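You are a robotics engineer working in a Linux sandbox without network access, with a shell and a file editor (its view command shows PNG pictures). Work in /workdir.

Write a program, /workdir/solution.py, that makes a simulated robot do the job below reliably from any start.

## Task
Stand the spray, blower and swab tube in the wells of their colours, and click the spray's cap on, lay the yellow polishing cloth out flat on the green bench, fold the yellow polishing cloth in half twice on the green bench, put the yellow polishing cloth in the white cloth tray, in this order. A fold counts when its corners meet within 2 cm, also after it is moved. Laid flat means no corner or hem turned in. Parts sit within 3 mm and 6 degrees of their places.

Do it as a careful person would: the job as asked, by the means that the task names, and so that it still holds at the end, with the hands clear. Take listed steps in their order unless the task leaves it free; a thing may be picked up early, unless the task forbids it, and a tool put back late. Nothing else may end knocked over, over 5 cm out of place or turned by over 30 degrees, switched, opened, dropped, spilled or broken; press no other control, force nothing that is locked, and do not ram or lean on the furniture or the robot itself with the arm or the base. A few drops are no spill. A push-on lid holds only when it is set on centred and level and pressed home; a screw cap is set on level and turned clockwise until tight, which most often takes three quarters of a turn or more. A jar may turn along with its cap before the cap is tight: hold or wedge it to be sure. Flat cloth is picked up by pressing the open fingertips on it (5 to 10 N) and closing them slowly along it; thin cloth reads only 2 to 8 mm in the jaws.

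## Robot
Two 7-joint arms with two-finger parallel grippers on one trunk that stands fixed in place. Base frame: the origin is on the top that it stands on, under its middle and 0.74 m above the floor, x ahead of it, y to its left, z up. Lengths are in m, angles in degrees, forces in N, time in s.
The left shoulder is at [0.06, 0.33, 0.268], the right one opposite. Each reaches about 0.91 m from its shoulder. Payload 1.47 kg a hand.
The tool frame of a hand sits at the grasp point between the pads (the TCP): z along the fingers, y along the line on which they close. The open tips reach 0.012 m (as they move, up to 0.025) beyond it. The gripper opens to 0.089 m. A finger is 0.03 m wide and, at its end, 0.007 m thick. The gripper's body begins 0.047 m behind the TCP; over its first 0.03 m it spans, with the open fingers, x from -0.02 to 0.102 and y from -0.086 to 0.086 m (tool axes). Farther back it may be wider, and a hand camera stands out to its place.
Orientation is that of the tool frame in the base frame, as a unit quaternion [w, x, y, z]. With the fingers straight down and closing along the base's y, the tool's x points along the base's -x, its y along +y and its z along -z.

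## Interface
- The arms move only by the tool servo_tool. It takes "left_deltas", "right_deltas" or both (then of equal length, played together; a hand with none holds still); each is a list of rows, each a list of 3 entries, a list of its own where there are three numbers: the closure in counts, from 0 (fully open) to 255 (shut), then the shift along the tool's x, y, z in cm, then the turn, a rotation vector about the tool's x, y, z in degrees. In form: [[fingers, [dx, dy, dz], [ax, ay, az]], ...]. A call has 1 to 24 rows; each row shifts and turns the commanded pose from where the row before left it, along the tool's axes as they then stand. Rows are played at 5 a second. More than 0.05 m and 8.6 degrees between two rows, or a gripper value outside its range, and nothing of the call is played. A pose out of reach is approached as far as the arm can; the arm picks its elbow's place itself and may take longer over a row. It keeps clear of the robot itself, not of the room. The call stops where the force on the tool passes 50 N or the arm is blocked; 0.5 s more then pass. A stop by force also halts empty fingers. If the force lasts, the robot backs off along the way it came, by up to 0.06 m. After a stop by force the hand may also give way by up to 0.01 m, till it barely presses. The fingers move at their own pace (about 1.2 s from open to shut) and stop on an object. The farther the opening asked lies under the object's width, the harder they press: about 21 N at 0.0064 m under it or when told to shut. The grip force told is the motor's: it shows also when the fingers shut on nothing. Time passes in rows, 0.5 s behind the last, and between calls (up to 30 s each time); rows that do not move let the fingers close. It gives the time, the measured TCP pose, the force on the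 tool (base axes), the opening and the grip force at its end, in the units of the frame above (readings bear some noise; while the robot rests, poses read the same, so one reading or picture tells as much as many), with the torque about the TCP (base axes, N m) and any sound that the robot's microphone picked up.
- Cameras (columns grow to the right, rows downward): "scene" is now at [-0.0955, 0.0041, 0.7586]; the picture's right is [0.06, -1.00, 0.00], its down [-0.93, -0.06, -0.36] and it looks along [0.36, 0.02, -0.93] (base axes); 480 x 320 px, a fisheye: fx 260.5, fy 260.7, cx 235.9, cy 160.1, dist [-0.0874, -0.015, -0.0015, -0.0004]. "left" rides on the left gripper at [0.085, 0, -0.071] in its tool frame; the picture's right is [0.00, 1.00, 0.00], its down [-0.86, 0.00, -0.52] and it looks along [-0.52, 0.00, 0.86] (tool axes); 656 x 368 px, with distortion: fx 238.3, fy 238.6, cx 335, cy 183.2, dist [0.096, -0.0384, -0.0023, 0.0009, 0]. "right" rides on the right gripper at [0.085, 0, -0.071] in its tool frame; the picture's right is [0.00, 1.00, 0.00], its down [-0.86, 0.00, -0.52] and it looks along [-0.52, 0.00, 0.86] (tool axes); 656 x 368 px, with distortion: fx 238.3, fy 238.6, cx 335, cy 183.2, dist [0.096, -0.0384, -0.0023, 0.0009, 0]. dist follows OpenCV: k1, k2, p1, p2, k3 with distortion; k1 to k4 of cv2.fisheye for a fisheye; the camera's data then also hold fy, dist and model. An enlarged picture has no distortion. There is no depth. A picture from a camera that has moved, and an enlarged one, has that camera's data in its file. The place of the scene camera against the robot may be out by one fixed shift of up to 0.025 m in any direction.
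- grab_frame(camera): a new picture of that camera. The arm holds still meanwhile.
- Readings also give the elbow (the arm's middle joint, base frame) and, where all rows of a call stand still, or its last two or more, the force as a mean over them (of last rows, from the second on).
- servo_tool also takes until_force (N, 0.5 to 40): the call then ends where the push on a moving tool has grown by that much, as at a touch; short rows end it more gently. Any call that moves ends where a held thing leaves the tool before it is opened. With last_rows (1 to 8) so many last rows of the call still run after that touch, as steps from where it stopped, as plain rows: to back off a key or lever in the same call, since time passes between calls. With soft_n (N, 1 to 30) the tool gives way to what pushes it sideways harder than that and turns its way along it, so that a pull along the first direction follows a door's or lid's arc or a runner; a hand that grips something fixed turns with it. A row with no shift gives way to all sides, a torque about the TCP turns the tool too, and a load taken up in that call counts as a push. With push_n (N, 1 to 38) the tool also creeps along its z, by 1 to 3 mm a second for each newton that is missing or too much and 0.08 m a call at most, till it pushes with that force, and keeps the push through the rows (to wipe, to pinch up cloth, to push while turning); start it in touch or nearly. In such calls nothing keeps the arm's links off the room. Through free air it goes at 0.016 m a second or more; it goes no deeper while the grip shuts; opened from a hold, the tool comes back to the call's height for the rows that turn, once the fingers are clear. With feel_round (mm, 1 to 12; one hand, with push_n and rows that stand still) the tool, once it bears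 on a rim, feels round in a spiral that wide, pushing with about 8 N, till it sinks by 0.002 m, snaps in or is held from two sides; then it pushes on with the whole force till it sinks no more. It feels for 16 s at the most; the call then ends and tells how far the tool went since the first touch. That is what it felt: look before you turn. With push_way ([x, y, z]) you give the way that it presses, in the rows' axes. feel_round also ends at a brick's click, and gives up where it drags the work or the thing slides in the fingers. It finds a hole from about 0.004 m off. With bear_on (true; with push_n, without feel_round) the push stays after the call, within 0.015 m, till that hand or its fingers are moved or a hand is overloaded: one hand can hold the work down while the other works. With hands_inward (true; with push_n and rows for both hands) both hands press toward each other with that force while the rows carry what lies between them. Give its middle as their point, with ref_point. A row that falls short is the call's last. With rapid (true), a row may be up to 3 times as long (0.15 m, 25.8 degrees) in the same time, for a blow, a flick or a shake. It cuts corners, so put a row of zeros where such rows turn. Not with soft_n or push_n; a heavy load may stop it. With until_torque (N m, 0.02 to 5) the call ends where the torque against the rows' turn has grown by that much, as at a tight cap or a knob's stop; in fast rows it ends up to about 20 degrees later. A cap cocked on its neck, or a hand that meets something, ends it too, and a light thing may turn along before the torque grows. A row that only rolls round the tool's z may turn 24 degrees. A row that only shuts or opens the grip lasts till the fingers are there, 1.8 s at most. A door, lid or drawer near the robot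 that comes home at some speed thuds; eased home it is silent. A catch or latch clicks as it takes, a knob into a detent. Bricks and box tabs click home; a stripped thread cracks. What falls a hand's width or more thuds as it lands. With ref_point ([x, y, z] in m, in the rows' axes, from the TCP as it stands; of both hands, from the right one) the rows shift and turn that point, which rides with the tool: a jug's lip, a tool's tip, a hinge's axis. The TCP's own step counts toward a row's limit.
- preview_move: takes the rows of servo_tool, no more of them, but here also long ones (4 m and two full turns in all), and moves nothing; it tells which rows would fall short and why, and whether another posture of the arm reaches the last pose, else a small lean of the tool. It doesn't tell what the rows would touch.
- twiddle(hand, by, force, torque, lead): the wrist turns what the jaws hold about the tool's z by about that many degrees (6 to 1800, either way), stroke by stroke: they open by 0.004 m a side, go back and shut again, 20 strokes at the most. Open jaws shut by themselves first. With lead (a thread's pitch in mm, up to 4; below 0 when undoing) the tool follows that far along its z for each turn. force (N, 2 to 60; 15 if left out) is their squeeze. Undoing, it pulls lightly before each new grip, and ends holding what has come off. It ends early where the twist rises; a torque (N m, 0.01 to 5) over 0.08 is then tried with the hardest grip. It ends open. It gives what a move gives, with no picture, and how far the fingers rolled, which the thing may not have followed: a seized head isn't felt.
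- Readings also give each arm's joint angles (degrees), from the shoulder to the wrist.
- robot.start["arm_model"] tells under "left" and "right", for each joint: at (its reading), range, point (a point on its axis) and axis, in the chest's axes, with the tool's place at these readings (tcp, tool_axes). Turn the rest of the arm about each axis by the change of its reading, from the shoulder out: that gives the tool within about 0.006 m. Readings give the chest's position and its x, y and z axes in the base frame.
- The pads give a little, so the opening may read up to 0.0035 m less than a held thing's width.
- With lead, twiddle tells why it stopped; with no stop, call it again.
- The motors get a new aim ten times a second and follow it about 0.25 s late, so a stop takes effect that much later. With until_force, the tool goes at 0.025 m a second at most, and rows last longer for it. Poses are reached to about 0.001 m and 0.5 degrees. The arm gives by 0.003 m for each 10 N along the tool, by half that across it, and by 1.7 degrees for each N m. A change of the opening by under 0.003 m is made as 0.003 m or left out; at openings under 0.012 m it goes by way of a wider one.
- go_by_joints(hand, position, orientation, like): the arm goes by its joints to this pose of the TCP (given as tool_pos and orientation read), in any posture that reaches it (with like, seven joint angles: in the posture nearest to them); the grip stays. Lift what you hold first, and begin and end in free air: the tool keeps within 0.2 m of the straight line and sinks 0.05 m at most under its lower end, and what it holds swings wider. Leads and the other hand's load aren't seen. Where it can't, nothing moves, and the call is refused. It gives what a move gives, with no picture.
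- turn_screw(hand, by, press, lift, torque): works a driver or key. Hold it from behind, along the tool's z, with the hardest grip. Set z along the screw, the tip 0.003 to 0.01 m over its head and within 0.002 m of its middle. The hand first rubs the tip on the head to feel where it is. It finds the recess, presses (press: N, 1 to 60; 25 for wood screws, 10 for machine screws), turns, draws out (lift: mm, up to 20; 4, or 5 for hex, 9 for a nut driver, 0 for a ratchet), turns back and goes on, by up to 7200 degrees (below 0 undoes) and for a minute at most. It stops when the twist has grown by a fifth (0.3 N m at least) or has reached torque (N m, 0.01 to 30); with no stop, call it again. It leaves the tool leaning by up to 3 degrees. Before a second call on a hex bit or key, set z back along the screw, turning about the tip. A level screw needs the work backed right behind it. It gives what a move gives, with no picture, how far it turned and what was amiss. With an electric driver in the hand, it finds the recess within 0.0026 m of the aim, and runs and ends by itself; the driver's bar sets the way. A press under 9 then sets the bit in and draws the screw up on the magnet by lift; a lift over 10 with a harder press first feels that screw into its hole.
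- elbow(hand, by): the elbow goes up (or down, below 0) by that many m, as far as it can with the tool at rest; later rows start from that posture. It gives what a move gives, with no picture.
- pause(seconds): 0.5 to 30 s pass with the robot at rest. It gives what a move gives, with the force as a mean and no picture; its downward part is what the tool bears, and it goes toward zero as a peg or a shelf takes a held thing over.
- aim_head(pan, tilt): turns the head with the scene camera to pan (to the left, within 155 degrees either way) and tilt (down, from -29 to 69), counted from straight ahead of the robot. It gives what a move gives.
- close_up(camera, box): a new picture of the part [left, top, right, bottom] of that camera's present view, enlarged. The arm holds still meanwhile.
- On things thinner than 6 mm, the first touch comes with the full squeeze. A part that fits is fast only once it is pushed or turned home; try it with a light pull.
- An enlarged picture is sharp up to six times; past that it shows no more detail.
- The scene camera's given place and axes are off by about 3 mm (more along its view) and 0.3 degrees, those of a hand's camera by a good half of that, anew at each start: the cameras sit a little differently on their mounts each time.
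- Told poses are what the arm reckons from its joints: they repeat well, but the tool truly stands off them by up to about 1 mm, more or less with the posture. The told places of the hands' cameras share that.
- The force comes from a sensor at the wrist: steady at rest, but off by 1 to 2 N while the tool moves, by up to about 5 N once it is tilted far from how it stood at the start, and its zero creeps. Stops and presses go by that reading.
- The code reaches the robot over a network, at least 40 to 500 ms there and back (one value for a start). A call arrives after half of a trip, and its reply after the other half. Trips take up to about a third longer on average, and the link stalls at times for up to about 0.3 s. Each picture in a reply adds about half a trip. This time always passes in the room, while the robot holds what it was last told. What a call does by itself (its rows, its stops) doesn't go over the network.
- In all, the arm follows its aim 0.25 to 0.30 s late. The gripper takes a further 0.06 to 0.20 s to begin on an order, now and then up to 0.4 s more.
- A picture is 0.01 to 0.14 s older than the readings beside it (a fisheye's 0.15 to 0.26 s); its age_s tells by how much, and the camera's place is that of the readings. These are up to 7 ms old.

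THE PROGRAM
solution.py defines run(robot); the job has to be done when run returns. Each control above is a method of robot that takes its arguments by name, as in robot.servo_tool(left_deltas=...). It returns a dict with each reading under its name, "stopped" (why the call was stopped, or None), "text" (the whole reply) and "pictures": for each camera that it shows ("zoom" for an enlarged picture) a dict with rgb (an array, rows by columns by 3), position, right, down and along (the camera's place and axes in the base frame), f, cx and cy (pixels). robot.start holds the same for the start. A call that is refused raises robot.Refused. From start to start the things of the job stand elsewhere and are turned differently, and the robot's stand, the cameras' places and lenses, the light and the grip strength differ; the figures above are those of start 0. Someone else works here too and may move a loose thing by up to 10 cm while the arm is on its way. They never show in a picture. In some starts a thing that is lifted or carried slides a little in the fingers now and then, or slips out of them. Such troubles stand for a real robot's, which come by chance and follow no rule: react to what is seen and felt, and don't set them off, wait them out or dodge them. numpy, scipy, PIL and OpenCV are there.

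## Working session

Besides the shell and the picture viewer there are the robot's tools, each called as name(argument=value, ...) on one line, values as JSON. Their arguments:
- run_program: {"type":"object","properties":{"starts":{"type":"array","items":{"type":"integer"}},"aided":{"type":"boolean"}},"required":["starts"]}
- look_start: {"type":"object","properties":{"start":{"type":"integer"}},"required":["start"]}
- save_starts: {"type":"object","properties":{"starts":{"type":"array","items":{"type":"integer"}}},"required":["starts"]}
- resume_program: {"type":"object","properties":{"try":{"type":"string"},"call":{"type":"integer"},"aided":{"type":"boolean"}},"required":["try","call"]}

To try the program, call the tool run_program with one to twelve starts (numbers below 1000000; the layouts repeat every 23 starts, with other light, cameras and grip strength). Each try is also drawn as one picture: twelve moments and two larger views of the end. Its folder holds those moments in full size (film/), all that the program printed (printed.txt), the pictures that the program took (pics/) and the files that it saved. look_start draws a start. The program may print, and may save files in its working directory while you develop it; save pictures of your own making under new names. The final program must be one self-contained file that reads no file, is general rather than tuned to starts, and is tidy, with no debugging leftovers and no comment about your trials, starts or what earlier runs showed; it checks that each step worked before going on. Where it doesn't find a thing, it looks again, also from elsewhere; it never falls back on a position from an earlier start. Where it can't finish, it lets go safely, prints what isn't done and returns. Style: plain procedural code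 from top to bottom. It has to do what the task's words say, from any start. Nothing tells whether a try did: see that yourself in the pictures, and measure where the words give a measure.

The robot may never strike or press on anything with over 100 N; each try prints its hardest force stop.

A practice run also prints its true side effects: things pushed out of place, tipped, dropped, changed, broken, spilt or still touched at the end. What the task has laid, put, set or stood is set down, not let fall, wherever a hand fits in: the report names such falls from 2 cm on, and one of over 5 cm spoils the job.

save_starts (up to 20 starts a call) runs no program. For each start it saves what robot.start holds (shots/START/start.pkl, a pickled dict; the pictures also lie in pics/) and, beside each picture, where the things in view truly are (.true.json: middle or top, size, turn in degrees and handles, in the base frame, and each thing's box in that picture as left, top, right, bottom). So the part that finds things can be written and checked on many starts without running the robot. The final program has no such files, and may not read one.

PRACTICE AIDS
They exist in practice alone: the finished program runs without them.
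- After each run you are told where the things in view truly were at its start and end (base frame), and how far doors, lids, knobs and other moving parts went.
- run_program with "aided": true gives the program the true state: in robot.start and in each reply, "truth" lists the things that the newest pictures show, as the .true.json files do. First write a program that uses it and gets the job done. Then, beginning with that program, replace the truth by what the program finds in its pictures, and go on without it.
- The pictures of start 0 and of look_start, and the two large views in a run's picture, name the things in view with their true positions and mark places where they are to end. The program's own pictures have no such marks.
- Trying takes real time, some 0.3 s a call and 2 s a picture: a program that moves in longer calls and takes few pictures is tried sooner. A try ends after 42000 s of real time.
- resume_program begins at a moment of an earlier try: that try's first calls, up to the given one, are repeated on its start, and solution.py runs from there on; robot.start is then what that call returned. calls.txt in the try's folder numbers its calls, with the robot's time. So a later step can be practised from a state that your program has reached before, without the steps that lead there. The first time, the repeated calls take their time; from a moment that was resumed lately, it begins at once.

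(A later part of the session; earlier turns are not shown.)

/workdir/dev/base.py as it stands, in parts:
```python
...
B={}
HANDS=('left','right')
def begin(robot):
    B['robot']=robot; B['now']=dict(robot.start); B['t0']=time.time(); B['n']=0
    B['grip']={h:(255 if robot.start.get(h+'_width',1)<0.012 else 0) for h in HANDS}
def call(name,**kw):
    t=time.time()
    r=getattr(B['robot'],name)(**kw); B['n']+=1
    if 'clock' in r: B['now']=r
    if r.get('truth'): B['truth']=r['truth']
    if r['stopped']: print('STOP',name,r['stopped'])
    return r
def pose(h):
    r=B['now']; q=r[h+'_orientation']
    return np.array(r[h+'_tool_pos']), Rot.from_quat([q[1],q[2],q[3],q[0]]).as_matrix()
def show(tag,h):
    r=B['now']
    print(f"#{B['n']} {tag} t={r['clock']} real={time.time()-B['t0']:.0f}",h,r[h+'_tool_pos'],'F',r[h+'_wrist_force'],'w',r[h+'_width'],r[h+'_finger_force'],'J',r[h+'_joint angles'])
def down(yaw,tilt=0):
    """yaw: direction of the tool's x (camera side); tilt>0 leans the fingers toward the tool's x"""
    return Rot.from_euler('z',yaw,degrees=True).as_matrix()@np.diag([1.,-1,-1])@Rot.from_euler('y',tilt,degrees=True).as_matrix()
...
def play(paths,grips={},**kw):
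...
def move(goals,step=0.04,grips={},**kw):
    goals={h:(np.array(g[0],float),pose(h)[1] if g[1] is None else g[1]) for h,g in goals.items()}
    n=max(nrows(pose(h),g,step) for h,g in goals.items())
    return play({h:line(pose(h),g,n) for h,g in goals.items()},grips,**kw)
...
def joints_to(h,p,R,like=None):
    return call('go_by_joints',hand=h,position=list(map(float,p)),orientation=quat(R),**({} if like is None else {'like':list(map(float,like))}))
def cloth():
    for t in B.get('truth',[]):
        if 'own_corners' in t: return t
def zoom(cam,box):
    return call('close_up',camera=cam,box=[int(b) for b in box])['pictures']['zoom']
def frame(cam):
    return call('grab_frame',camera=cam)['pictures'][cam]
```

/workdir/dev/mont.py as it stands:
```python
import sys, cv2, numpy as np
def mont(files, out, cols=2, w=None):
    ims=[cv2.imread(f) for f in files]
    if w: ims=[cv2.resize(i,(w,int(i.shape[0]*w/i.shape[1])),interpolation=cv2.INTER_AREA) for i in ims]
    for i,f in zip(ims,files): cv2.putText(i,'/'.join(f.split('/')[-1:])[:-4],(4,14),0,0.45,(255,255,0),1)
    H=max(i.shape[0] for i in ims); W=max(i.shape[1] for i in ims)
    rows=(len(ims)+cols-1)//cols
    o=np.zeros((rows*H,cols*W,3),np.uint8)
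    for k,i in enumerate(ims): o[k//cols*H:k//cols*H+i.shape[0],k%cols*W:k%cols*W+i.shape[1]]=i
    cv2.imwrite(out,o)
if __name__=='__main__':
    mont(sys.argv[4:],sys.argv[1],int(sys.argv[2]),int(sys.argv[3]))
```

View /workdir/out/m.png

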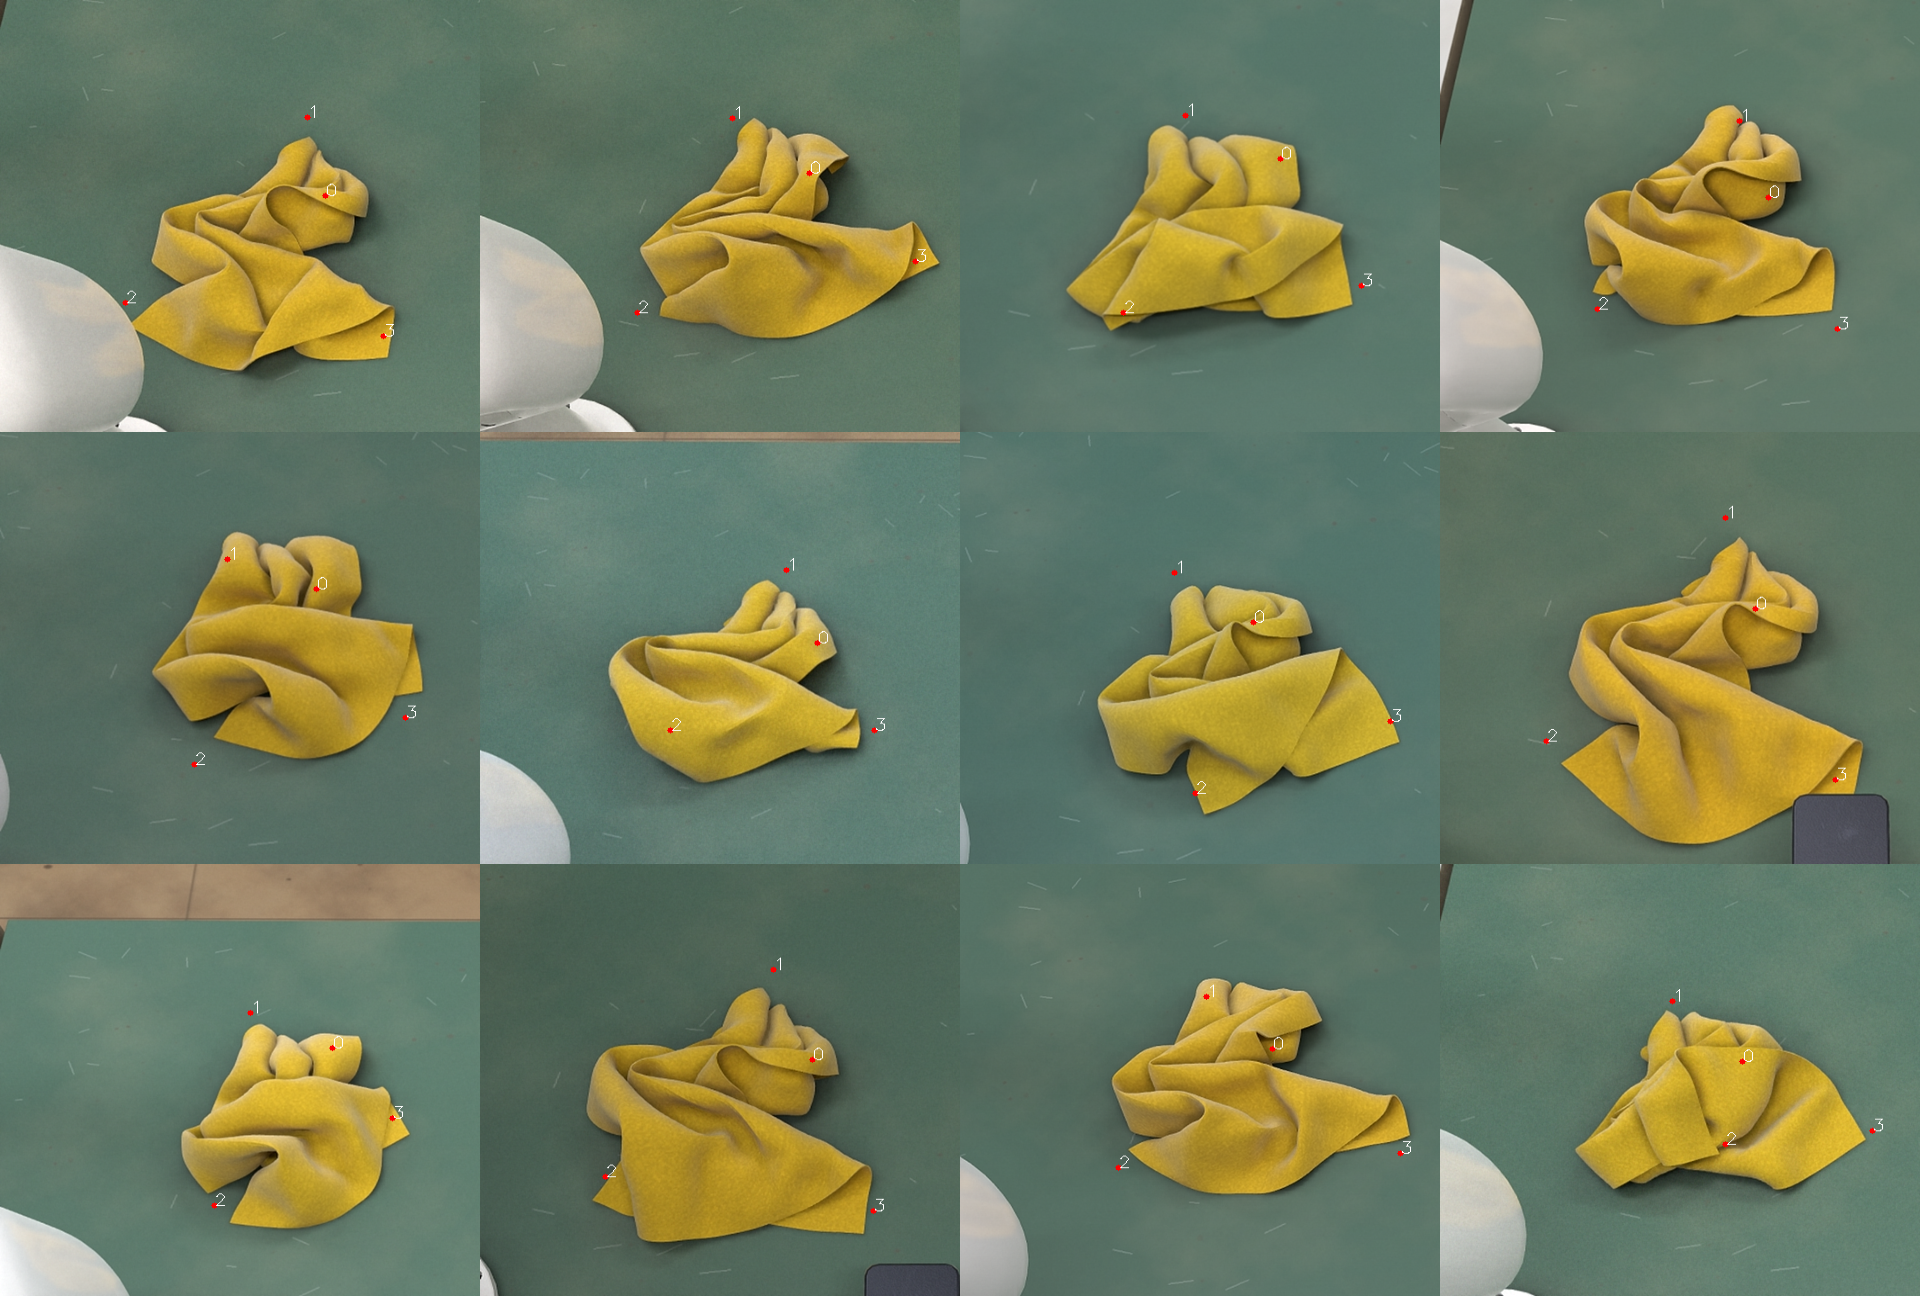

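```bash
cd /workdir; cat >> dev/base.py <<'E'
import builtins
_log=open('log.txt','w')
def print(*a,**k):
    builtins.print(*a,file=_log,flush=True)
def unit(v):
    v=np.array(v,float); return v/np.linalg.norm(v)
def V(*a): return np.array(a,float)
def cinfo(tag):
    c=cloth(); k=np.array(c['own_corners'])
    print(tag,'open',c['lies_open'],'top',c['top_z'],k.tolist(),'sides',np.linalg.norm(k-np.roll(k,-1,0),axis=1).round(3))
    return k
def scene_zoom(X,half=55):
    p=B.get('scenecam') or frame('scene'); B['scenecam']=p
    c=np.array(X)-p['position']
    d=np.array([p['right']@c,p['down']@c,p['along']@c]); th=np.arctan2(np.hypot(d[0],d[1]),d[2])
    u,v=np.array([p['cx'],p['cy']])+d[:2]/np.hypot(d[0],d[1])*th*(1-0.087*th*th)*p['f']
    return zoom('scene',[max(u-half*1.2,0),max(v-half,0),u+half*1.2,v+half])
def park():
    for h,s in (('right',-1),('left',1)):
        joints_to(h,[0.42,s*0.47,0.30],down(s*20),[-20,0,0,100,0,80,0])
def pinch(spots,g=160,press=0.001):
    """spots: hand -> (xy,R)"""
    move({h:(V(*s[0][:2],0.06),s[1]) for h,s in spots.items()},grips={h:g for h in spots})
    move({h:(V(*s[0][:2],0.0245-press),s[1]) for h,s in spots.items()},step=0.01)
    for h in spots: show('pressed',h)
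    play({h:[pose(h)]*6 for h in spots},{h:np.minimum(np.linspace(g,275,7)[1:],255) for h in spots})
    for h in spots: show('pinched',h)
E
cat > dev/e3.py <<'E'
def run(robot):
    begin(robot)
    park(); call('aim_head',pan=10,tilt=69)
    scene_zoom([0.33,0.15,0]); k=cinfo('start'); mid=np.array(cloth()['centre'])
    pl=k[2]+unit((mid-k[2])*[1,1,0])*0.015; pr=k[3]+unit((mid-k[3])*[1,1,0])*0.015
    joints_to('left',[pl[0],pl[1],0.14],down(60),[30,0,0,120,0,60,-90]); joints_to('right',[pr[0],pr[1],0.14],down(-60),[50,0,0,120,0,60,90])
    pinch({'left':(pl,down(80)),'right':(pr,down(-80))})
    frame('left'); frame('right')
    m=V(0.42,0.13,0.42); d=np.linalg.norm(pl-pr)
    move({h:(pose(h)[0]+[0,0,0.05],None) for h in HANDS})
    move({'left':(m+[0,0.075,0],down(90)),'right':(m-[0,0.075,0],down(-90))})
    scene_zoom(m-[0,0,0.2],70); cinfo('up')
    r=move({'left':(m+[0,0.2,0],down(90)),'right':(m-[0,0.2,0],down(-90))},step=0.005,until_force=3)
    show('stretch','left'); show('stretch','right'); cinfo('stretched')
    scene_zoom(m-[0,0,0.2],70); cinfo('up'); frame('left')
    half=(pose('left')[0][1]-pose('right')[0][1])/2
    def both(x,z,step=0.03): move({'left':(V(x,m[1]+half,z),down(90)),'right':(V(x,m[1]-half,z),down(-90))},step)
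    both(0.16,0.42) if False else None
    both(0.20,0.38); show('a','left'); scene_zoom([0.3,0.15,0.1],70); cinfo('a')
    both(0.53,0.05); show('b','left'); scene_zoom([0.33,0.15,0],70); cinfo('b')
    both(0.55,0.03); frame('left')
    play({h:[pose(h)]*3 for h in HANDS},{h:160 for h in HANDS}); frame('left')
    both(0.55,0.15)
    scene_zoom([0.35,0.15,0],70); cinfo('end')
E
cat dev/base.py dev/e3.py > solution.py
```

```text
(no output)
```

run_program(starts=[4,10], aided=true)

```text
start 4: the program crashed; ended at 9 s after 6 calls; force stops 0; side effects: none; picture: runs/007_start4/film.png
truly, at the start (base frame, m): cleaner spray middle [0.206, -0.367, 0.055], turned 13.0 degrees; dust blower middle [0.444, -0.379, 0.063], turned -36.0 degrees; swab tube middle [0.188, -0.285, 0.045], turned -39.0 degrees; spray cap middle [0.548, -0.372, 0.015], turned 70.0 degrees; yellow polishing cloth middle [0.316, 0.126, 0.017], its own corners [[0.398, 0.088, 0.001], [0.425, 0.158, 0.005], [0.233, 0.17, 0.002], [0.275, 0.018, 0.001]], 26% lying open; green bench top [0.21, 0.0, 0.0], turned 90.0 degrees; white cloth tray top [0.43, -0.22, 0.004], turned 90.0 degrees; white cloth tray middle [0.43, -0.22, 0.013], turned 90.0 degrees
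truly, at the end (base frame, m): cleaner spray middle [0.206, -0.367, 0.055], turned 13.0 degrees; dust blower middle [0.444, -0.379, 0.063], turned -36.0 degrees; swab tube middle [0.188, -0.285, 0.045], turned -39.0 degrees; spray cap middle [0.548, -0.372, 0.015], turned 70.0 degrees; yellow polishing cloth middle [0.316, 0.126, 0.017], its own corners [[0.398, 0.088, 0.001], [0.425, 0.158, 0.005], [0.233, 0.17, 0.002], [0.275, 0.018, 0.001]], 26% lying open; green bench top [0.21, 0.0, 0.0], turned 90.0 degrees; white cloth tray top [0.43, -0.22, 0.004], turned 90.0 degrees; red test lead middle [0.258, 0.61, 0.003]; white cloth tray middle [0.43, -0.22, 0.013], turned 90.0 degrees; red plug middle [0.131, 0.584, 0.006], turned 90.0 degrees; yellow test lead middle [0.258, 0.726, 0.003]; red plug middle [0.131, 0.636, 0.006], turned 90.0 degrees
Traceback (most recent call last):
  File "solution.py", line 93, in run
    joints_to('left',[pl[0],pl[1],0.14],down(60),[30,0,0,120,0,60,-90]); joints_to('right',[pr[0],pr[1],0.14],down(-60),[50,0,0,120,0,60,90])
    ~~~~~~~~~^^^^^^^^^^^^^^^^^^^^^^^^^^^^^^^^^^^^^^^^^^^^^^^^^^^^^^^^^^
  File "solution.py", line 53, in joints_to
    return call('go_by_joints',hand=h,position=list(map(float,p)),orientation=quat(R),**({} if like is None else {'like':list(map(float,like))}))
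  File "solution.py", line 11, in call
    r=getattr(B['robot'],name)(**kw); B['n']+=1
Refused: it found no way there; nothing moved

start 10: the program ran to its end; ended at 46 s after 28 calls; force stops 0; side effects: none; picture: runs/007_start10/film.png
truly, at the start (base frame, m): cleaner spray middle [0.314, -0.363, 0.055], turned -36.0 degrees; dust blower middle [0.551, -0.38, 0.063], turned -41.0 degrees; swab tube middle [0.482, -0.378, 0.045], turned -113.0 degrees; spray cap middle [0.38, -0.385, 0.015], turned -95.0 degrees; yellow polishing cloth middle [0.341, 0.171, 0.017], its own corners [[0.399, 0.141, 0.001], [0.453, 0.197, 0.004], [0.281, 0.252, 0.001], [0.294, 0.036, 0.002]], 26% lying open; green bench top [0.21, 0.0, 0.0], turned 90.0 degrees; white cloth tray top [0.43, -0.22, 0.004], turned 90.0 degrees; white cloth tray middle [0.43, -0.22, 0.013], turned 90.0 degrees
truly, at the end (base frame, m): cleaner spray middle [0.314, -0.363, 0.055], turned -36.0 degrees; dust blower middle [0.551, -0.38, 0.063], turned -41.0 degrees; swab tube middle [0.482, -0.378, 0.045], turned -113.0 degrees; spray cap middle [0.38, -0.385, 0.015], turned -95.0 degrees; yellow polishing cloth middle [0.469, 0.181, 0.007], its own corners [[0.272, 0.149, 0.003], [0.383, 0.35, 0.005], [0.521, 0.254, 0.004], [0.559, -0.007, 0.001]], 62% lying open; green bench top [0.21, 0.0, 0.0], turned 90.0 degrees; white cloth tray top [0.43, -0.22, 0.004], turned 90.0 degrees; white cloth tray middle [0.43, -0.22, 0.013], turned 90.0 degrees
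```

```bash
cd /workdir; for s in 4 10; do cut -c1-200 runs/007_start$s/log.txt; done; cd runs/007_start4/pics;  python3 /workdir/dev/mont.py /workdir/out/m.png 4 450 $(ls *.png | grep -v -e ^000 -e scene) $(ls ../../007_start10/pics/*.png | grep -v -e /000 -e scene)
```

```text
start open 0.26 top 0.06 [[0.398, 0.088, 0.001], [0.425, 0.158, 0.005], [0.233, 0.17, 0.002], [0.275, 0.018, 0.001]] sides [0.075 0.192 0.158 0.142]
start open 0.26 top 0.063 [[0.399, 0.141, 0.001], [0.453, 0.197, 0.004], [0.281, 0.252, 0.001], [0.294, 0.036, 0.002]] sides [0.078 0.181 0.216 0.148]
#9 pressed t=18.0 real=17 left [0.2926, 0.2394, 0.0267] F [1.2, 1.2, 8.4] w 0.034 1.4 J [-15.2, -18.7, 47.2, 172.1, 34.7, 24.2, 78.4]
#9 pressed t=18.0 real=17 right [0.3004, 0.0512, 0.0265] F [0.1, -1.5, 5.5] w 0.034 0.8 J [74.2, 17.8, -15.7, 133.2, 9.5, 29.4, 130.7]
#10 pinched t=26.3 real=67 left [0.2941, 0.2385, 0.0278] F [2.0, -0.5, 9.7] w 0.0067 4.0 J [-15.3, -18.8, 47.0, 171.8, 34.5, 24.6, 78.3]
#10 pinched t=26.3 real=67 right [0.2997, 0.0518, 0.0271] F [-0.6, -0.7, 6.8] w 0.0019 22.9 J [74.2, 17.8, -15.7, 133.0, 9.6, 29.8, 130.9]
up open 0.14 top 0.424 [[0.43, 0.158, 0.068], [0.392, 0.201, 0.184], [0.407, 0.207, 0.384], [0.42, 0.046, 0.392]] sides [0.129 0.201 0.162 0.343]
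STOP servo_tool stopped in row 14 (right hand): the force on the tool changed by as much as was asked; the commanded pose now lies on the row's line, as far along as the tool got
#16 stretch t=34.4 real=109 left [0.4188, 0.2627, 0.4207] F [0.1, -2.3, -0.3] w 0.0032 27.1 J [-27.8, -22.7, 28.4, 104.2, 10.5, 95.8, 89.7]
#16 stretch t=34.4 real=109 right [0.4193, -0.0041, 0.4204] F [-0.1, 2.2, 0.0] w 0.0019 22.4 J [67.4, 5.1, -27.4, 79.8, 2.5, 95.6, 130.3]
stretched open 0.13 top 0.429 [[0.404, 0.144, 0.082], [0.366, 0.277, 0.186], [0.406, 0.256, 0.397], [0.418, -0.012, 0.394]] sides [0.173 0.216 0.268 0.349]
up open 0.13 top 0.429 [[0.41, 0.145, 0.081], [0.363, 0.278, 0.186], [0.406, 0.256, 0.397], [0.418, -0.012, 0.394]] sides [0.176 0.216 0.268 0.35 ]
STOP servo_tool stopped in row 8 (left hand): the arm was blocked (forearm on something outside); the commanded pose is now the measured one
#19 a t=37.7 real=124 left [0.2575, 0.2624, 0.3873] F [0.0, -1.9, -0.3] w 0.0032 26.7 J [-20.1, -55.0, 17.9, 128.9, 14.9, 104.1, 84.1]
a open 0.14 top 0.396 [[0.216, 0.149, 0.051], [0.216, 0.286, 0.149], [0.244, 0.256, 0.362], [0.244, -0.011, 0.362]] sides [0.168 0.217 0.267 0.351]
#21 b t=41.4 real=139 left [0.5308, 0.262, 0.0489] F [0.1, -1.3, -0.4] w 0.0032 26.9 J [-27.4, 21.9, 35.8, 126.5, -21.3, 37.3, 113.6]
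b open 0.55 top 0.058 [[0.271, 0.15, 0.003], [0.384, 0.349, 0.005], [0.517, 0.255, 0.025], [0.529, -0.011, 0.024]] sides [0.229 0.164 0.266 0.305]
end open 0.62 top 0.034 [[0.272, 0.149, 0.003], [0.383, 0.35, 0.005], [0.521, 0.254, 0.004], [0.559, -0.007, 0.001]] sides [0.23  0.168 0.264 0.327]
```

View /workdir/out/m.png

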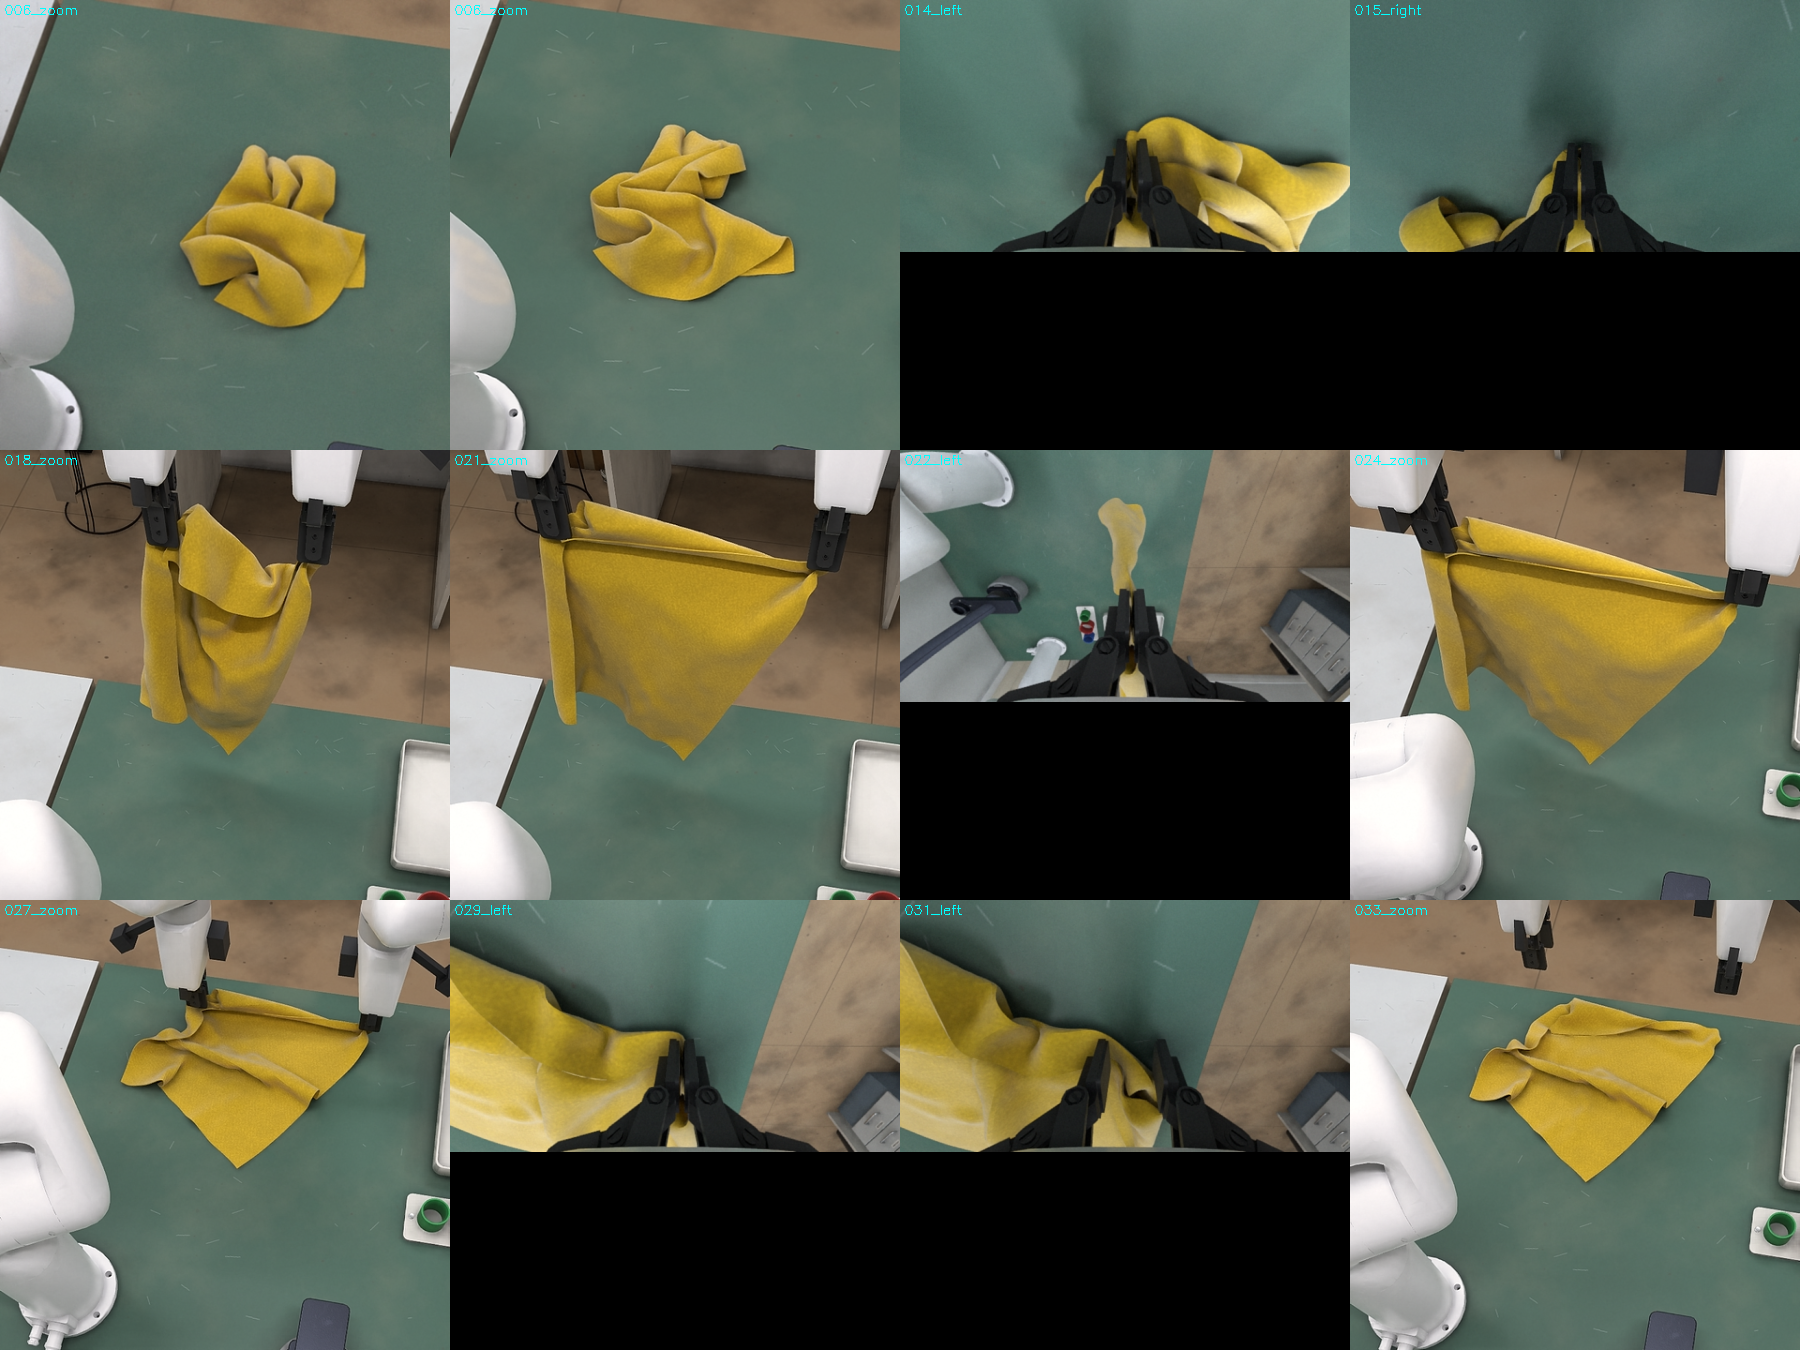

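```bash
cd /workdir
cat > dev/kin.py <<'E'
def arm_frames(h,q):
    """Joint points, joint axes and the TCP pose for joint angles q (degrees)."""
    m=B['model'][h]; R=np.eye(3); t=B['chest'].copy(); pts=[]; axes=[]
    for i in range(7):
        a=np.array(m['axis'][i]); a/=np.linalg.norm(a); p=np.array(m['point'][i])
        pts.append(R@p+t); axes.append(R@a)
        Ri=cv2.Rodrigues(a*np.radians(q[i]-m['at'][i]))[0]
        t=t+R@(p-Ri@p); R=R@Ri
    return np.array(pts),np.array(axes),R@np.array(m['tcp'])+t,R@np.array(m['tool_axes']).T
def ik(h,p,R,q0,pull=None,iters=60):
    rng=np.array(B['model'][h]['range']); lo,hi=rng[:,0]+2,rng[:,1]-2
    q=np.clip(np.array(q0,float),lo,hi)
    for k in range(iters):
        pts,axes,t,Rt=arm_frames(h,q)
        e=np.r_[p-t,0.2*cv2.Rodrigues(R@Rt.T)[0].ravel()]
        if np.linalg.norm(e)<3e-4 and (pull is None or k>8): return q
        J=np.vstack([np.cross(axes,t-pts).T,0.2*axes.T]); free=np.ones(7)
        for _ in range(2):
            Jf=J*free; inv=Jf.T@np.linalg.inv(Jf@Jf.T+1e-4*np.eye(6)); d=inv@e
            if pull is not None and k<8: d+=(np.eye(7)-inv@Jf)@(free*np.radians(pull-q)*[0,0,0.7,0,0,0,0])
            d=np.degrees(d); out=(q+d<lo)|(q+d>hi)
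            if not out.any(): break
            free=free*~(out&((q<=lo)|(q>=hi)))
        q=np.clip(q+d*min(1,25/np.abs(d).max()),lo,hi)
    return None
def natural(h,p,R):
    s=1 if h=='left' else -1
    az=np.degrees(np.arctan2(p[1]-s*0.33,p[0]-0.06)); yaw=np.degrees(np.arctan2(R[1,0],R[0,0]))
    rel=(yaw-az+180)%360-180
    return ik(h,np.array(p,float),R,[-s*az,0,0,120,0,60,s*rel],np.zeros(7))
E
cat > dev/t_kin.py <<'E'
import os; os.chdir('/workdir/out')
exec(open('../dev/base.py').read()); exec(open('../dev/kin.py').read()); print=builtins.print
s=pickle.load(open('../shots/0/start.pkl','rb')); B['model']=s['arm_model']; B['chest']=np.array(s['chest position'])
print(arm_frames('left',[-27.8,-22.7,28.4,104.2,10.5,95.8,89.7])[2:], 'want [0.4188, 0.2627, 0.4207]')
print(arm_frames('right',[67.4,5.1,-27.4,79.8,2.5,95.6,130.3])[2:])
print(arm_frames('left',[-20.1,-55.0,17.9,128.9,14.9,104.1,84.1])[0])
t=time.time()
for p in [(0.45,0.1,0.025),(0.25,0.24,0.025),(0.245,0.29,0.025),(0.195,0.24,0.025),(0.195,0.29,0.025),(0.195,0.29,0.1),(0.195,0.29,0.2),(0.3,0.29,0.2),(0.35,0.15,0.55)]:
    q=natural('left',p,down(90)); print(p,q, None if q is None else arm_frames('left',q)[0][3])
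    q=ik('left',np.array(p),down(90),[20,0,0,150,170,-30,-90]); print('  flip',q, None if q is None else arm_frames('left',q)[0][3])
print(natural('right',(0.42,-0.47,0.3),down(-20)),natural('right',(0.3,0.05,0.026),down(-80)),natural('right',(0.42,0.285,0.026),down(0)),time.time()-t)
E
python3 dev/t_kin.py
```

```text
(array([0.4185, 0.2628, 0.4203]), array([[ 0.0018,  1.    ,  0.0018],
       [ 1.    , -0.0018,  0.0023],
       [ 0.0023,  0.0018, -1.    ]])) want [0.4188, 0.2627, 0.4207]
(array([ 0.4197, -0.0042,  0.4198]), array([[ 0.0007, -1.    , -0.0007],
       [-1.    , -0.0007,  0.0027],
       [-0.0027,  0.0007, -1.    ]]))
[[ 0.0598  0.3302  0.2679]
 [ 0.0598  0.3302  0.2679]
 [-0.1656  0.2477  0.4359]
 [-0.1332  0.2424  0.4769]
 [ 0.1808  0.2541  0.6339]
 [ 0.1808  0.2541  0.6339]
 [ 0.2566  0.2621  0.537 ]]
(0.45, 0.1, 0.025) [ 30.5352  17.8379   0.0003 132.4124  -0.0024  29.7561 120.5361] [0.1802 0.2592 0.5308]
  flip [ 25.248   40.7294   8.1712  94.1022 172.5562 -45.6974 -53.3337] [0.2652 0.2251 0.4561]
(0.25, 0.24, 0.025) [  0.6954 -26.5511  39.2623 179.      37.9866  27.3841  92.1173] [-0.0353  0.2981  0.5482]
  flip [ -0.7416   5.7946  28.6242 151.4399 173.     -23.6354 -55.8262] [0.1355 0.306  0.5548]
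(0.245, 0.29, 0.025) [-32.1506 -57.2871  74.7673 179.      74.1082  57.593   59.0201] [-0.1157  0.1601  0.4378]
  flip [-37.5791   3.3343  52.5368 155.5861 173.     -22.5699 -68.6229] [0.124  0.327  0.5586]
(0.195, 0.24, 0.025) None None
  flip [ 83.9325  -3.4369 -47.1132 160.9969 173.     -21.4458 -46.6153] [0.1    0.3163 0.5626]
(0.195, 0.29, 0.025) None None
  flip [ 42.7677  -6.3697 -22.6941 165.1347 173.     -20.8692 -63.2593] [0.085  0.3345 0.5645]
(0.195, 0.29, 0.1) None None
  flip [ 33.9792 -23.2012 -12.5743 162.4447 172.432  -40.5019 -61.8423] [0.0095 0.3779 0.5574]
(0.195, 0.29, 0.2) [ 16.5271 -79.3979   0.0058 170.0782   0.0039  89.3261 106.5322] [-0.2071  0.4094  0.3734]
  flip [ 35.5302 -35.4209 -11.0301 152.5654 172.8184 -62.5375 -60.175 ] [-0.0384  0.4127  0.5366]
(0.3, 0.29, 0.2) [  9.4833 -47.0285   0.0033 159.4853  -0.0002  67.5497  99.4877] [-0.1164  0.3597  0.5061]
  flip [ 39.7723 -13.924  -25.3889 134.9283 173.     -57.8895 -71.2323] [0.0554 0.3632 0.5638]
(0.35, 0.15, 0.55) [ 31.8356  -9.9088   0.0001  71.48    -0.0002 118.4353 121.8365] [0.0609 0.3295 0.5656]
  flip None None
[-21.2564 -17.9172  -0.0002 123.2909   0.0002  74.6298  -1.2574] [ 57.6895  17.1852  -0.0016 133.2156   0.0047  29.6031 137.6854] [59.6321 67.264  -0.0007 45.2981  0.0061 67.4415 59.6319] 0.11110496520996094
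```

```bash
cd /workdir; tail -3 runs/007_start10/calls.txt; python3 - <<'E'
import pickle
s=pickle.load(open('shots/0/start.pkl','rb'))
open('dev/model.py','w').write('MODEL='+repr(s['arm_model'])+'\n')
E
cat >> dev/kin.py <<'E'
def start(robot):
    begin(robot); B['model']=robot.start.get('arm_model',MODEL); B['chest']=V(0,0,0.268)
    if 'arm_model' not in robot.start:
        call('pause',seconds=0.5)
        B['grip']={h:(255 if B['now'][h+'_width']<0.008 else int(255*(1-B['now'][h+'_width']/0.0889))) for h in HANDS}
def dirv(a): return V(np.cos(np.radians(a)),np.sin(np.radians(a)),0)
def nat_to(h,p,R):
    return joints_to(h,p,R,natural(h,p,R))
def pinch(spots,g=180,press=0.001,n=1):
    move({h:(V(*s[0][:2],0.045),s[1]) for h,s in spots.items()},grips={h:g for h in spots})
    move({h:(V(*s[0][:2],0.025-press),s[1]) for h,s in spots.items()},step=0.008)
    for h in spots: show('pressed',h)
    play({h:[pose(h)]*n for h in spots},{h:np.linspace(g,255,n+1)[1:] for h in spots})
    for h in spots: show('pinched',h)
E
cat > dev/e4.py <<'E'
def run(robot):
    start(robot)
    scene_zoom([0.35,0.15,0],70); k=cinfo('start')
    pr=k[0]+dirv(61)*0.013+dirv(-29)*0.010; pl=k[1]+dirv(-110)*0.013+dirv(-20)*0.010
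    move({'left':(V(*pl[:2],0.12),down(70)),'right':(V(*pr[:2],0.12),down(-90))})
    nat_to('right',V(*pr[:2],0.12),down(61+180))
    pinch({'left':(pl,down(70)),'right':(pr,down(241))})
    frame('left'); frame('right')
    m=V(0.52,0.11,0.41)
    move({h:(pose(h)[0]+[0,0,0.05],None) for h in HANDS}); frame('left'); frame('right')
    def both(x,z,half,step=0.04,**kw): return move({'left':(V(x,m[1]+half,z),down(90)),'right':(V(x,m[1]-half,z),down(-90))},step,**kw)
    both(0.45,0.41,0.12)
    both(0.52,0.41,0.14)
    both(0.52,0.41,0.19,0.005,until_force=2)
    show('stretch','left'); show('stretch','right')
    scene_zoom(m-[0,0,0.2],70); cinfo('up')
    half=(pose('left')[0][1]-pose('right')[0][1])/2-0.003
    both(0.56,0.38,half); 
    both(0.29,0.05,half,0.025); show('b','left'); show('b','right'); scene_zoom([0.38,0.12,0],70); cinfo('b')
    both(0.245,0.032,half,0.02); frame('left');show('b','left'); show('b','right')
    play({h:[pose(h)] for h in HANDS},{h:160 for h in HANDS}); frame('left'); frame('right')
    both(0.26,0.10,half); frame('left'); frame('right'); show('b','left'); show('b','right')
    park()
    scene_zoom([0.38,0.12,0],70); cinfo('end')
E
cat > dev/mk.sh <<'E'
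cat /workdir/dev/base.py /workdir/dev/model.py /workdir/dev/kin.py "$@" > /workdir/solution.py
E
cat > dev/see.sh <<'E'
# see.sh rundir cols width
cd /workdir; cut -c1-190 $1/log.txt; python3 dev/mont.py out/m.png $2 $3 $(ls $1/pics/*.png | grep -v -e /000 -e scene | awk -F/ -v n=${4:-0} '{split($NF,a,"_"); if (a[1]+0>n) print}')
E
sh dev/mk.sh dev/e4.py
```

```text
26 44.5 s grab_frame
27 46.1 s servo_tool
28 46.2 s close_up
```

resume_program(try="runs/007_start10", call=33, aided=true)

```text
refused: call: 1 to 28 in that try
```

```bash
cd /workdir; ls runs | tail -2; sh dev/see.sh runs/$(ls runs | tail -1) 4 450 33
```

```text
007_start10
007_start4
start open 0.26 top 0.06 [[0.398, 0.088, 0.001], [0.425, 0.158, 0.005], [0.233, 0.17, 0.002], [0.275, 0.018, 0.001]] sides [0.075 0.192 0.158 0.142]Traceback (most recent call last):
  File "/workdir/dev/mont.py", line 12, in <module>
    mont(sys.argv[4:],sys.argv[1],int(sys.argv[2]),int(sys.argv[3]))
    ~~~~^^^^^^^^^^^^^^^^^^^^^^^^^^^^^^^^^^^^^^^^^^^^^^^^^^^^^^^^^^^^
  File "/workdir/dev/mont.py", line 6, in mont
    H=max(i.shape[0] for i in ims); W=max(i.shape[1] for i in ims)
ValueError: max() iterable argument is empty
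```

View /workdir/out/m.png

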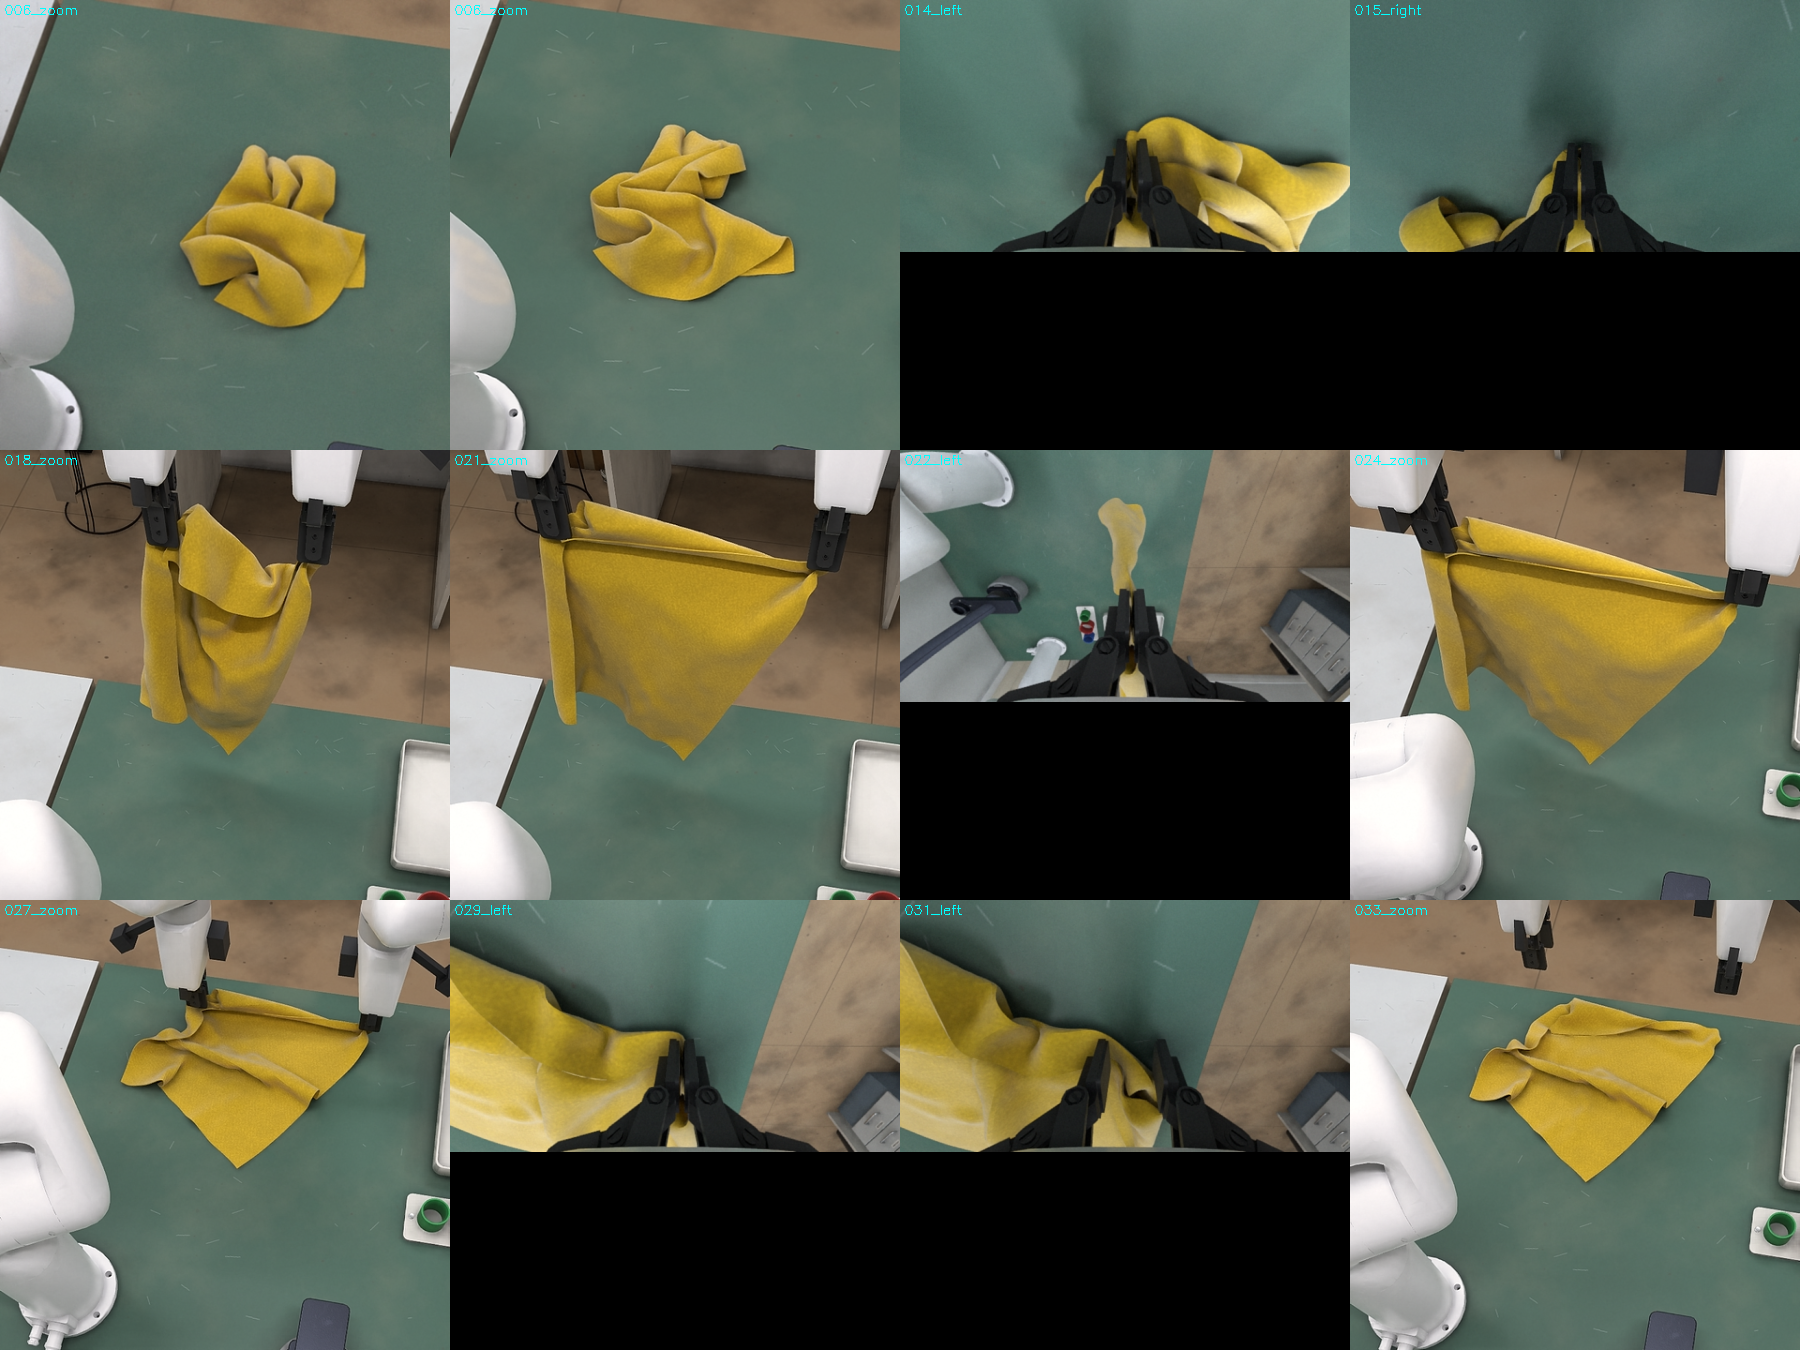

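```bash
cd /workdir; sed -i "s/down(61+180)/down(-104)/; s/down(241)/down(-104)/" dev/e4.py; sh dev/mk.sh dev/e4.py
```

```text
(no output)
```

resume_program(try="runs/007_start10", call=28, aided=true)

```text
start 10: the program ran to its end; ended at 86 s after 30 calls; force stops 0; side effects: none; picture: runs/008_start10/film.png
truly, at the start (base frame, m): cleaner spray middle [0.314, -0.363, 0.055], turned -36.0 degrees; dust blower middle [0.551, -0.38, 0.063], turned -41.0 degrees; swab tube middle [0.482, -0.378, 0.045], turned -113.0 degrees; spray cap middle [0.38, -0.385, 0.015], turned -95.0 degrees; yellow polishing cloth middle [0.341, 0.171, 0.017], its own corners [[0.399, 0.141, 0.001], [0.453, 0.197, 0.004], [0.281, 0.252, 0.001], [0.294, 0.036, 0.002]], 26% lying open; green bench top [0.21, 0.0, 0.0], turned 90.0 degrees; white cloth tray top [0.43, -0.22, 0.004], turned 90.0 degrees; white cloth tray middle [0.43, -0.22, 0.013], turned 90.0 degrees
truly, at the end (base frame, m): cleaner spray middle [0.314, -0.363, 0.055], turned -36.0 degrees; dust blower middle [0.551, -0.38, 0.063], turned -41.0 degrees; swab tube middle [0.482, -0.378, 0.045], turned -113.0 degrees; spray cap middle [0.38, -0.385, 0.015], turned -95.0 degrees; yellow polishing cloth middle [0.466, 0.182, 0.007], its own corners [[0.269, 0.15, 0.006], [0.379, 0.353, 0.003], [0.521, 0.254, 0.004], [0.559, -0.007, 0.001]], 64% lying open; green bench top [0.21, 0.0, 0.0], turned 90.0 degrees; white cloth tray top [0.43, -0.22, 0.004], turned 90.0 degrees; red test lead middle [0.258, 0.61, 0.003]; white cloth tray middle [0.43, -0.22, 0.013], turned 90.0 degrees; red plug middle [0.131, 0.584, 0.006], turned 90.0 degrees; yellow test lead middle [0.258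, 0.726, 0.003]; red plug middle [0.131, 0.636, 0.006], turned 90.0 degrees
```

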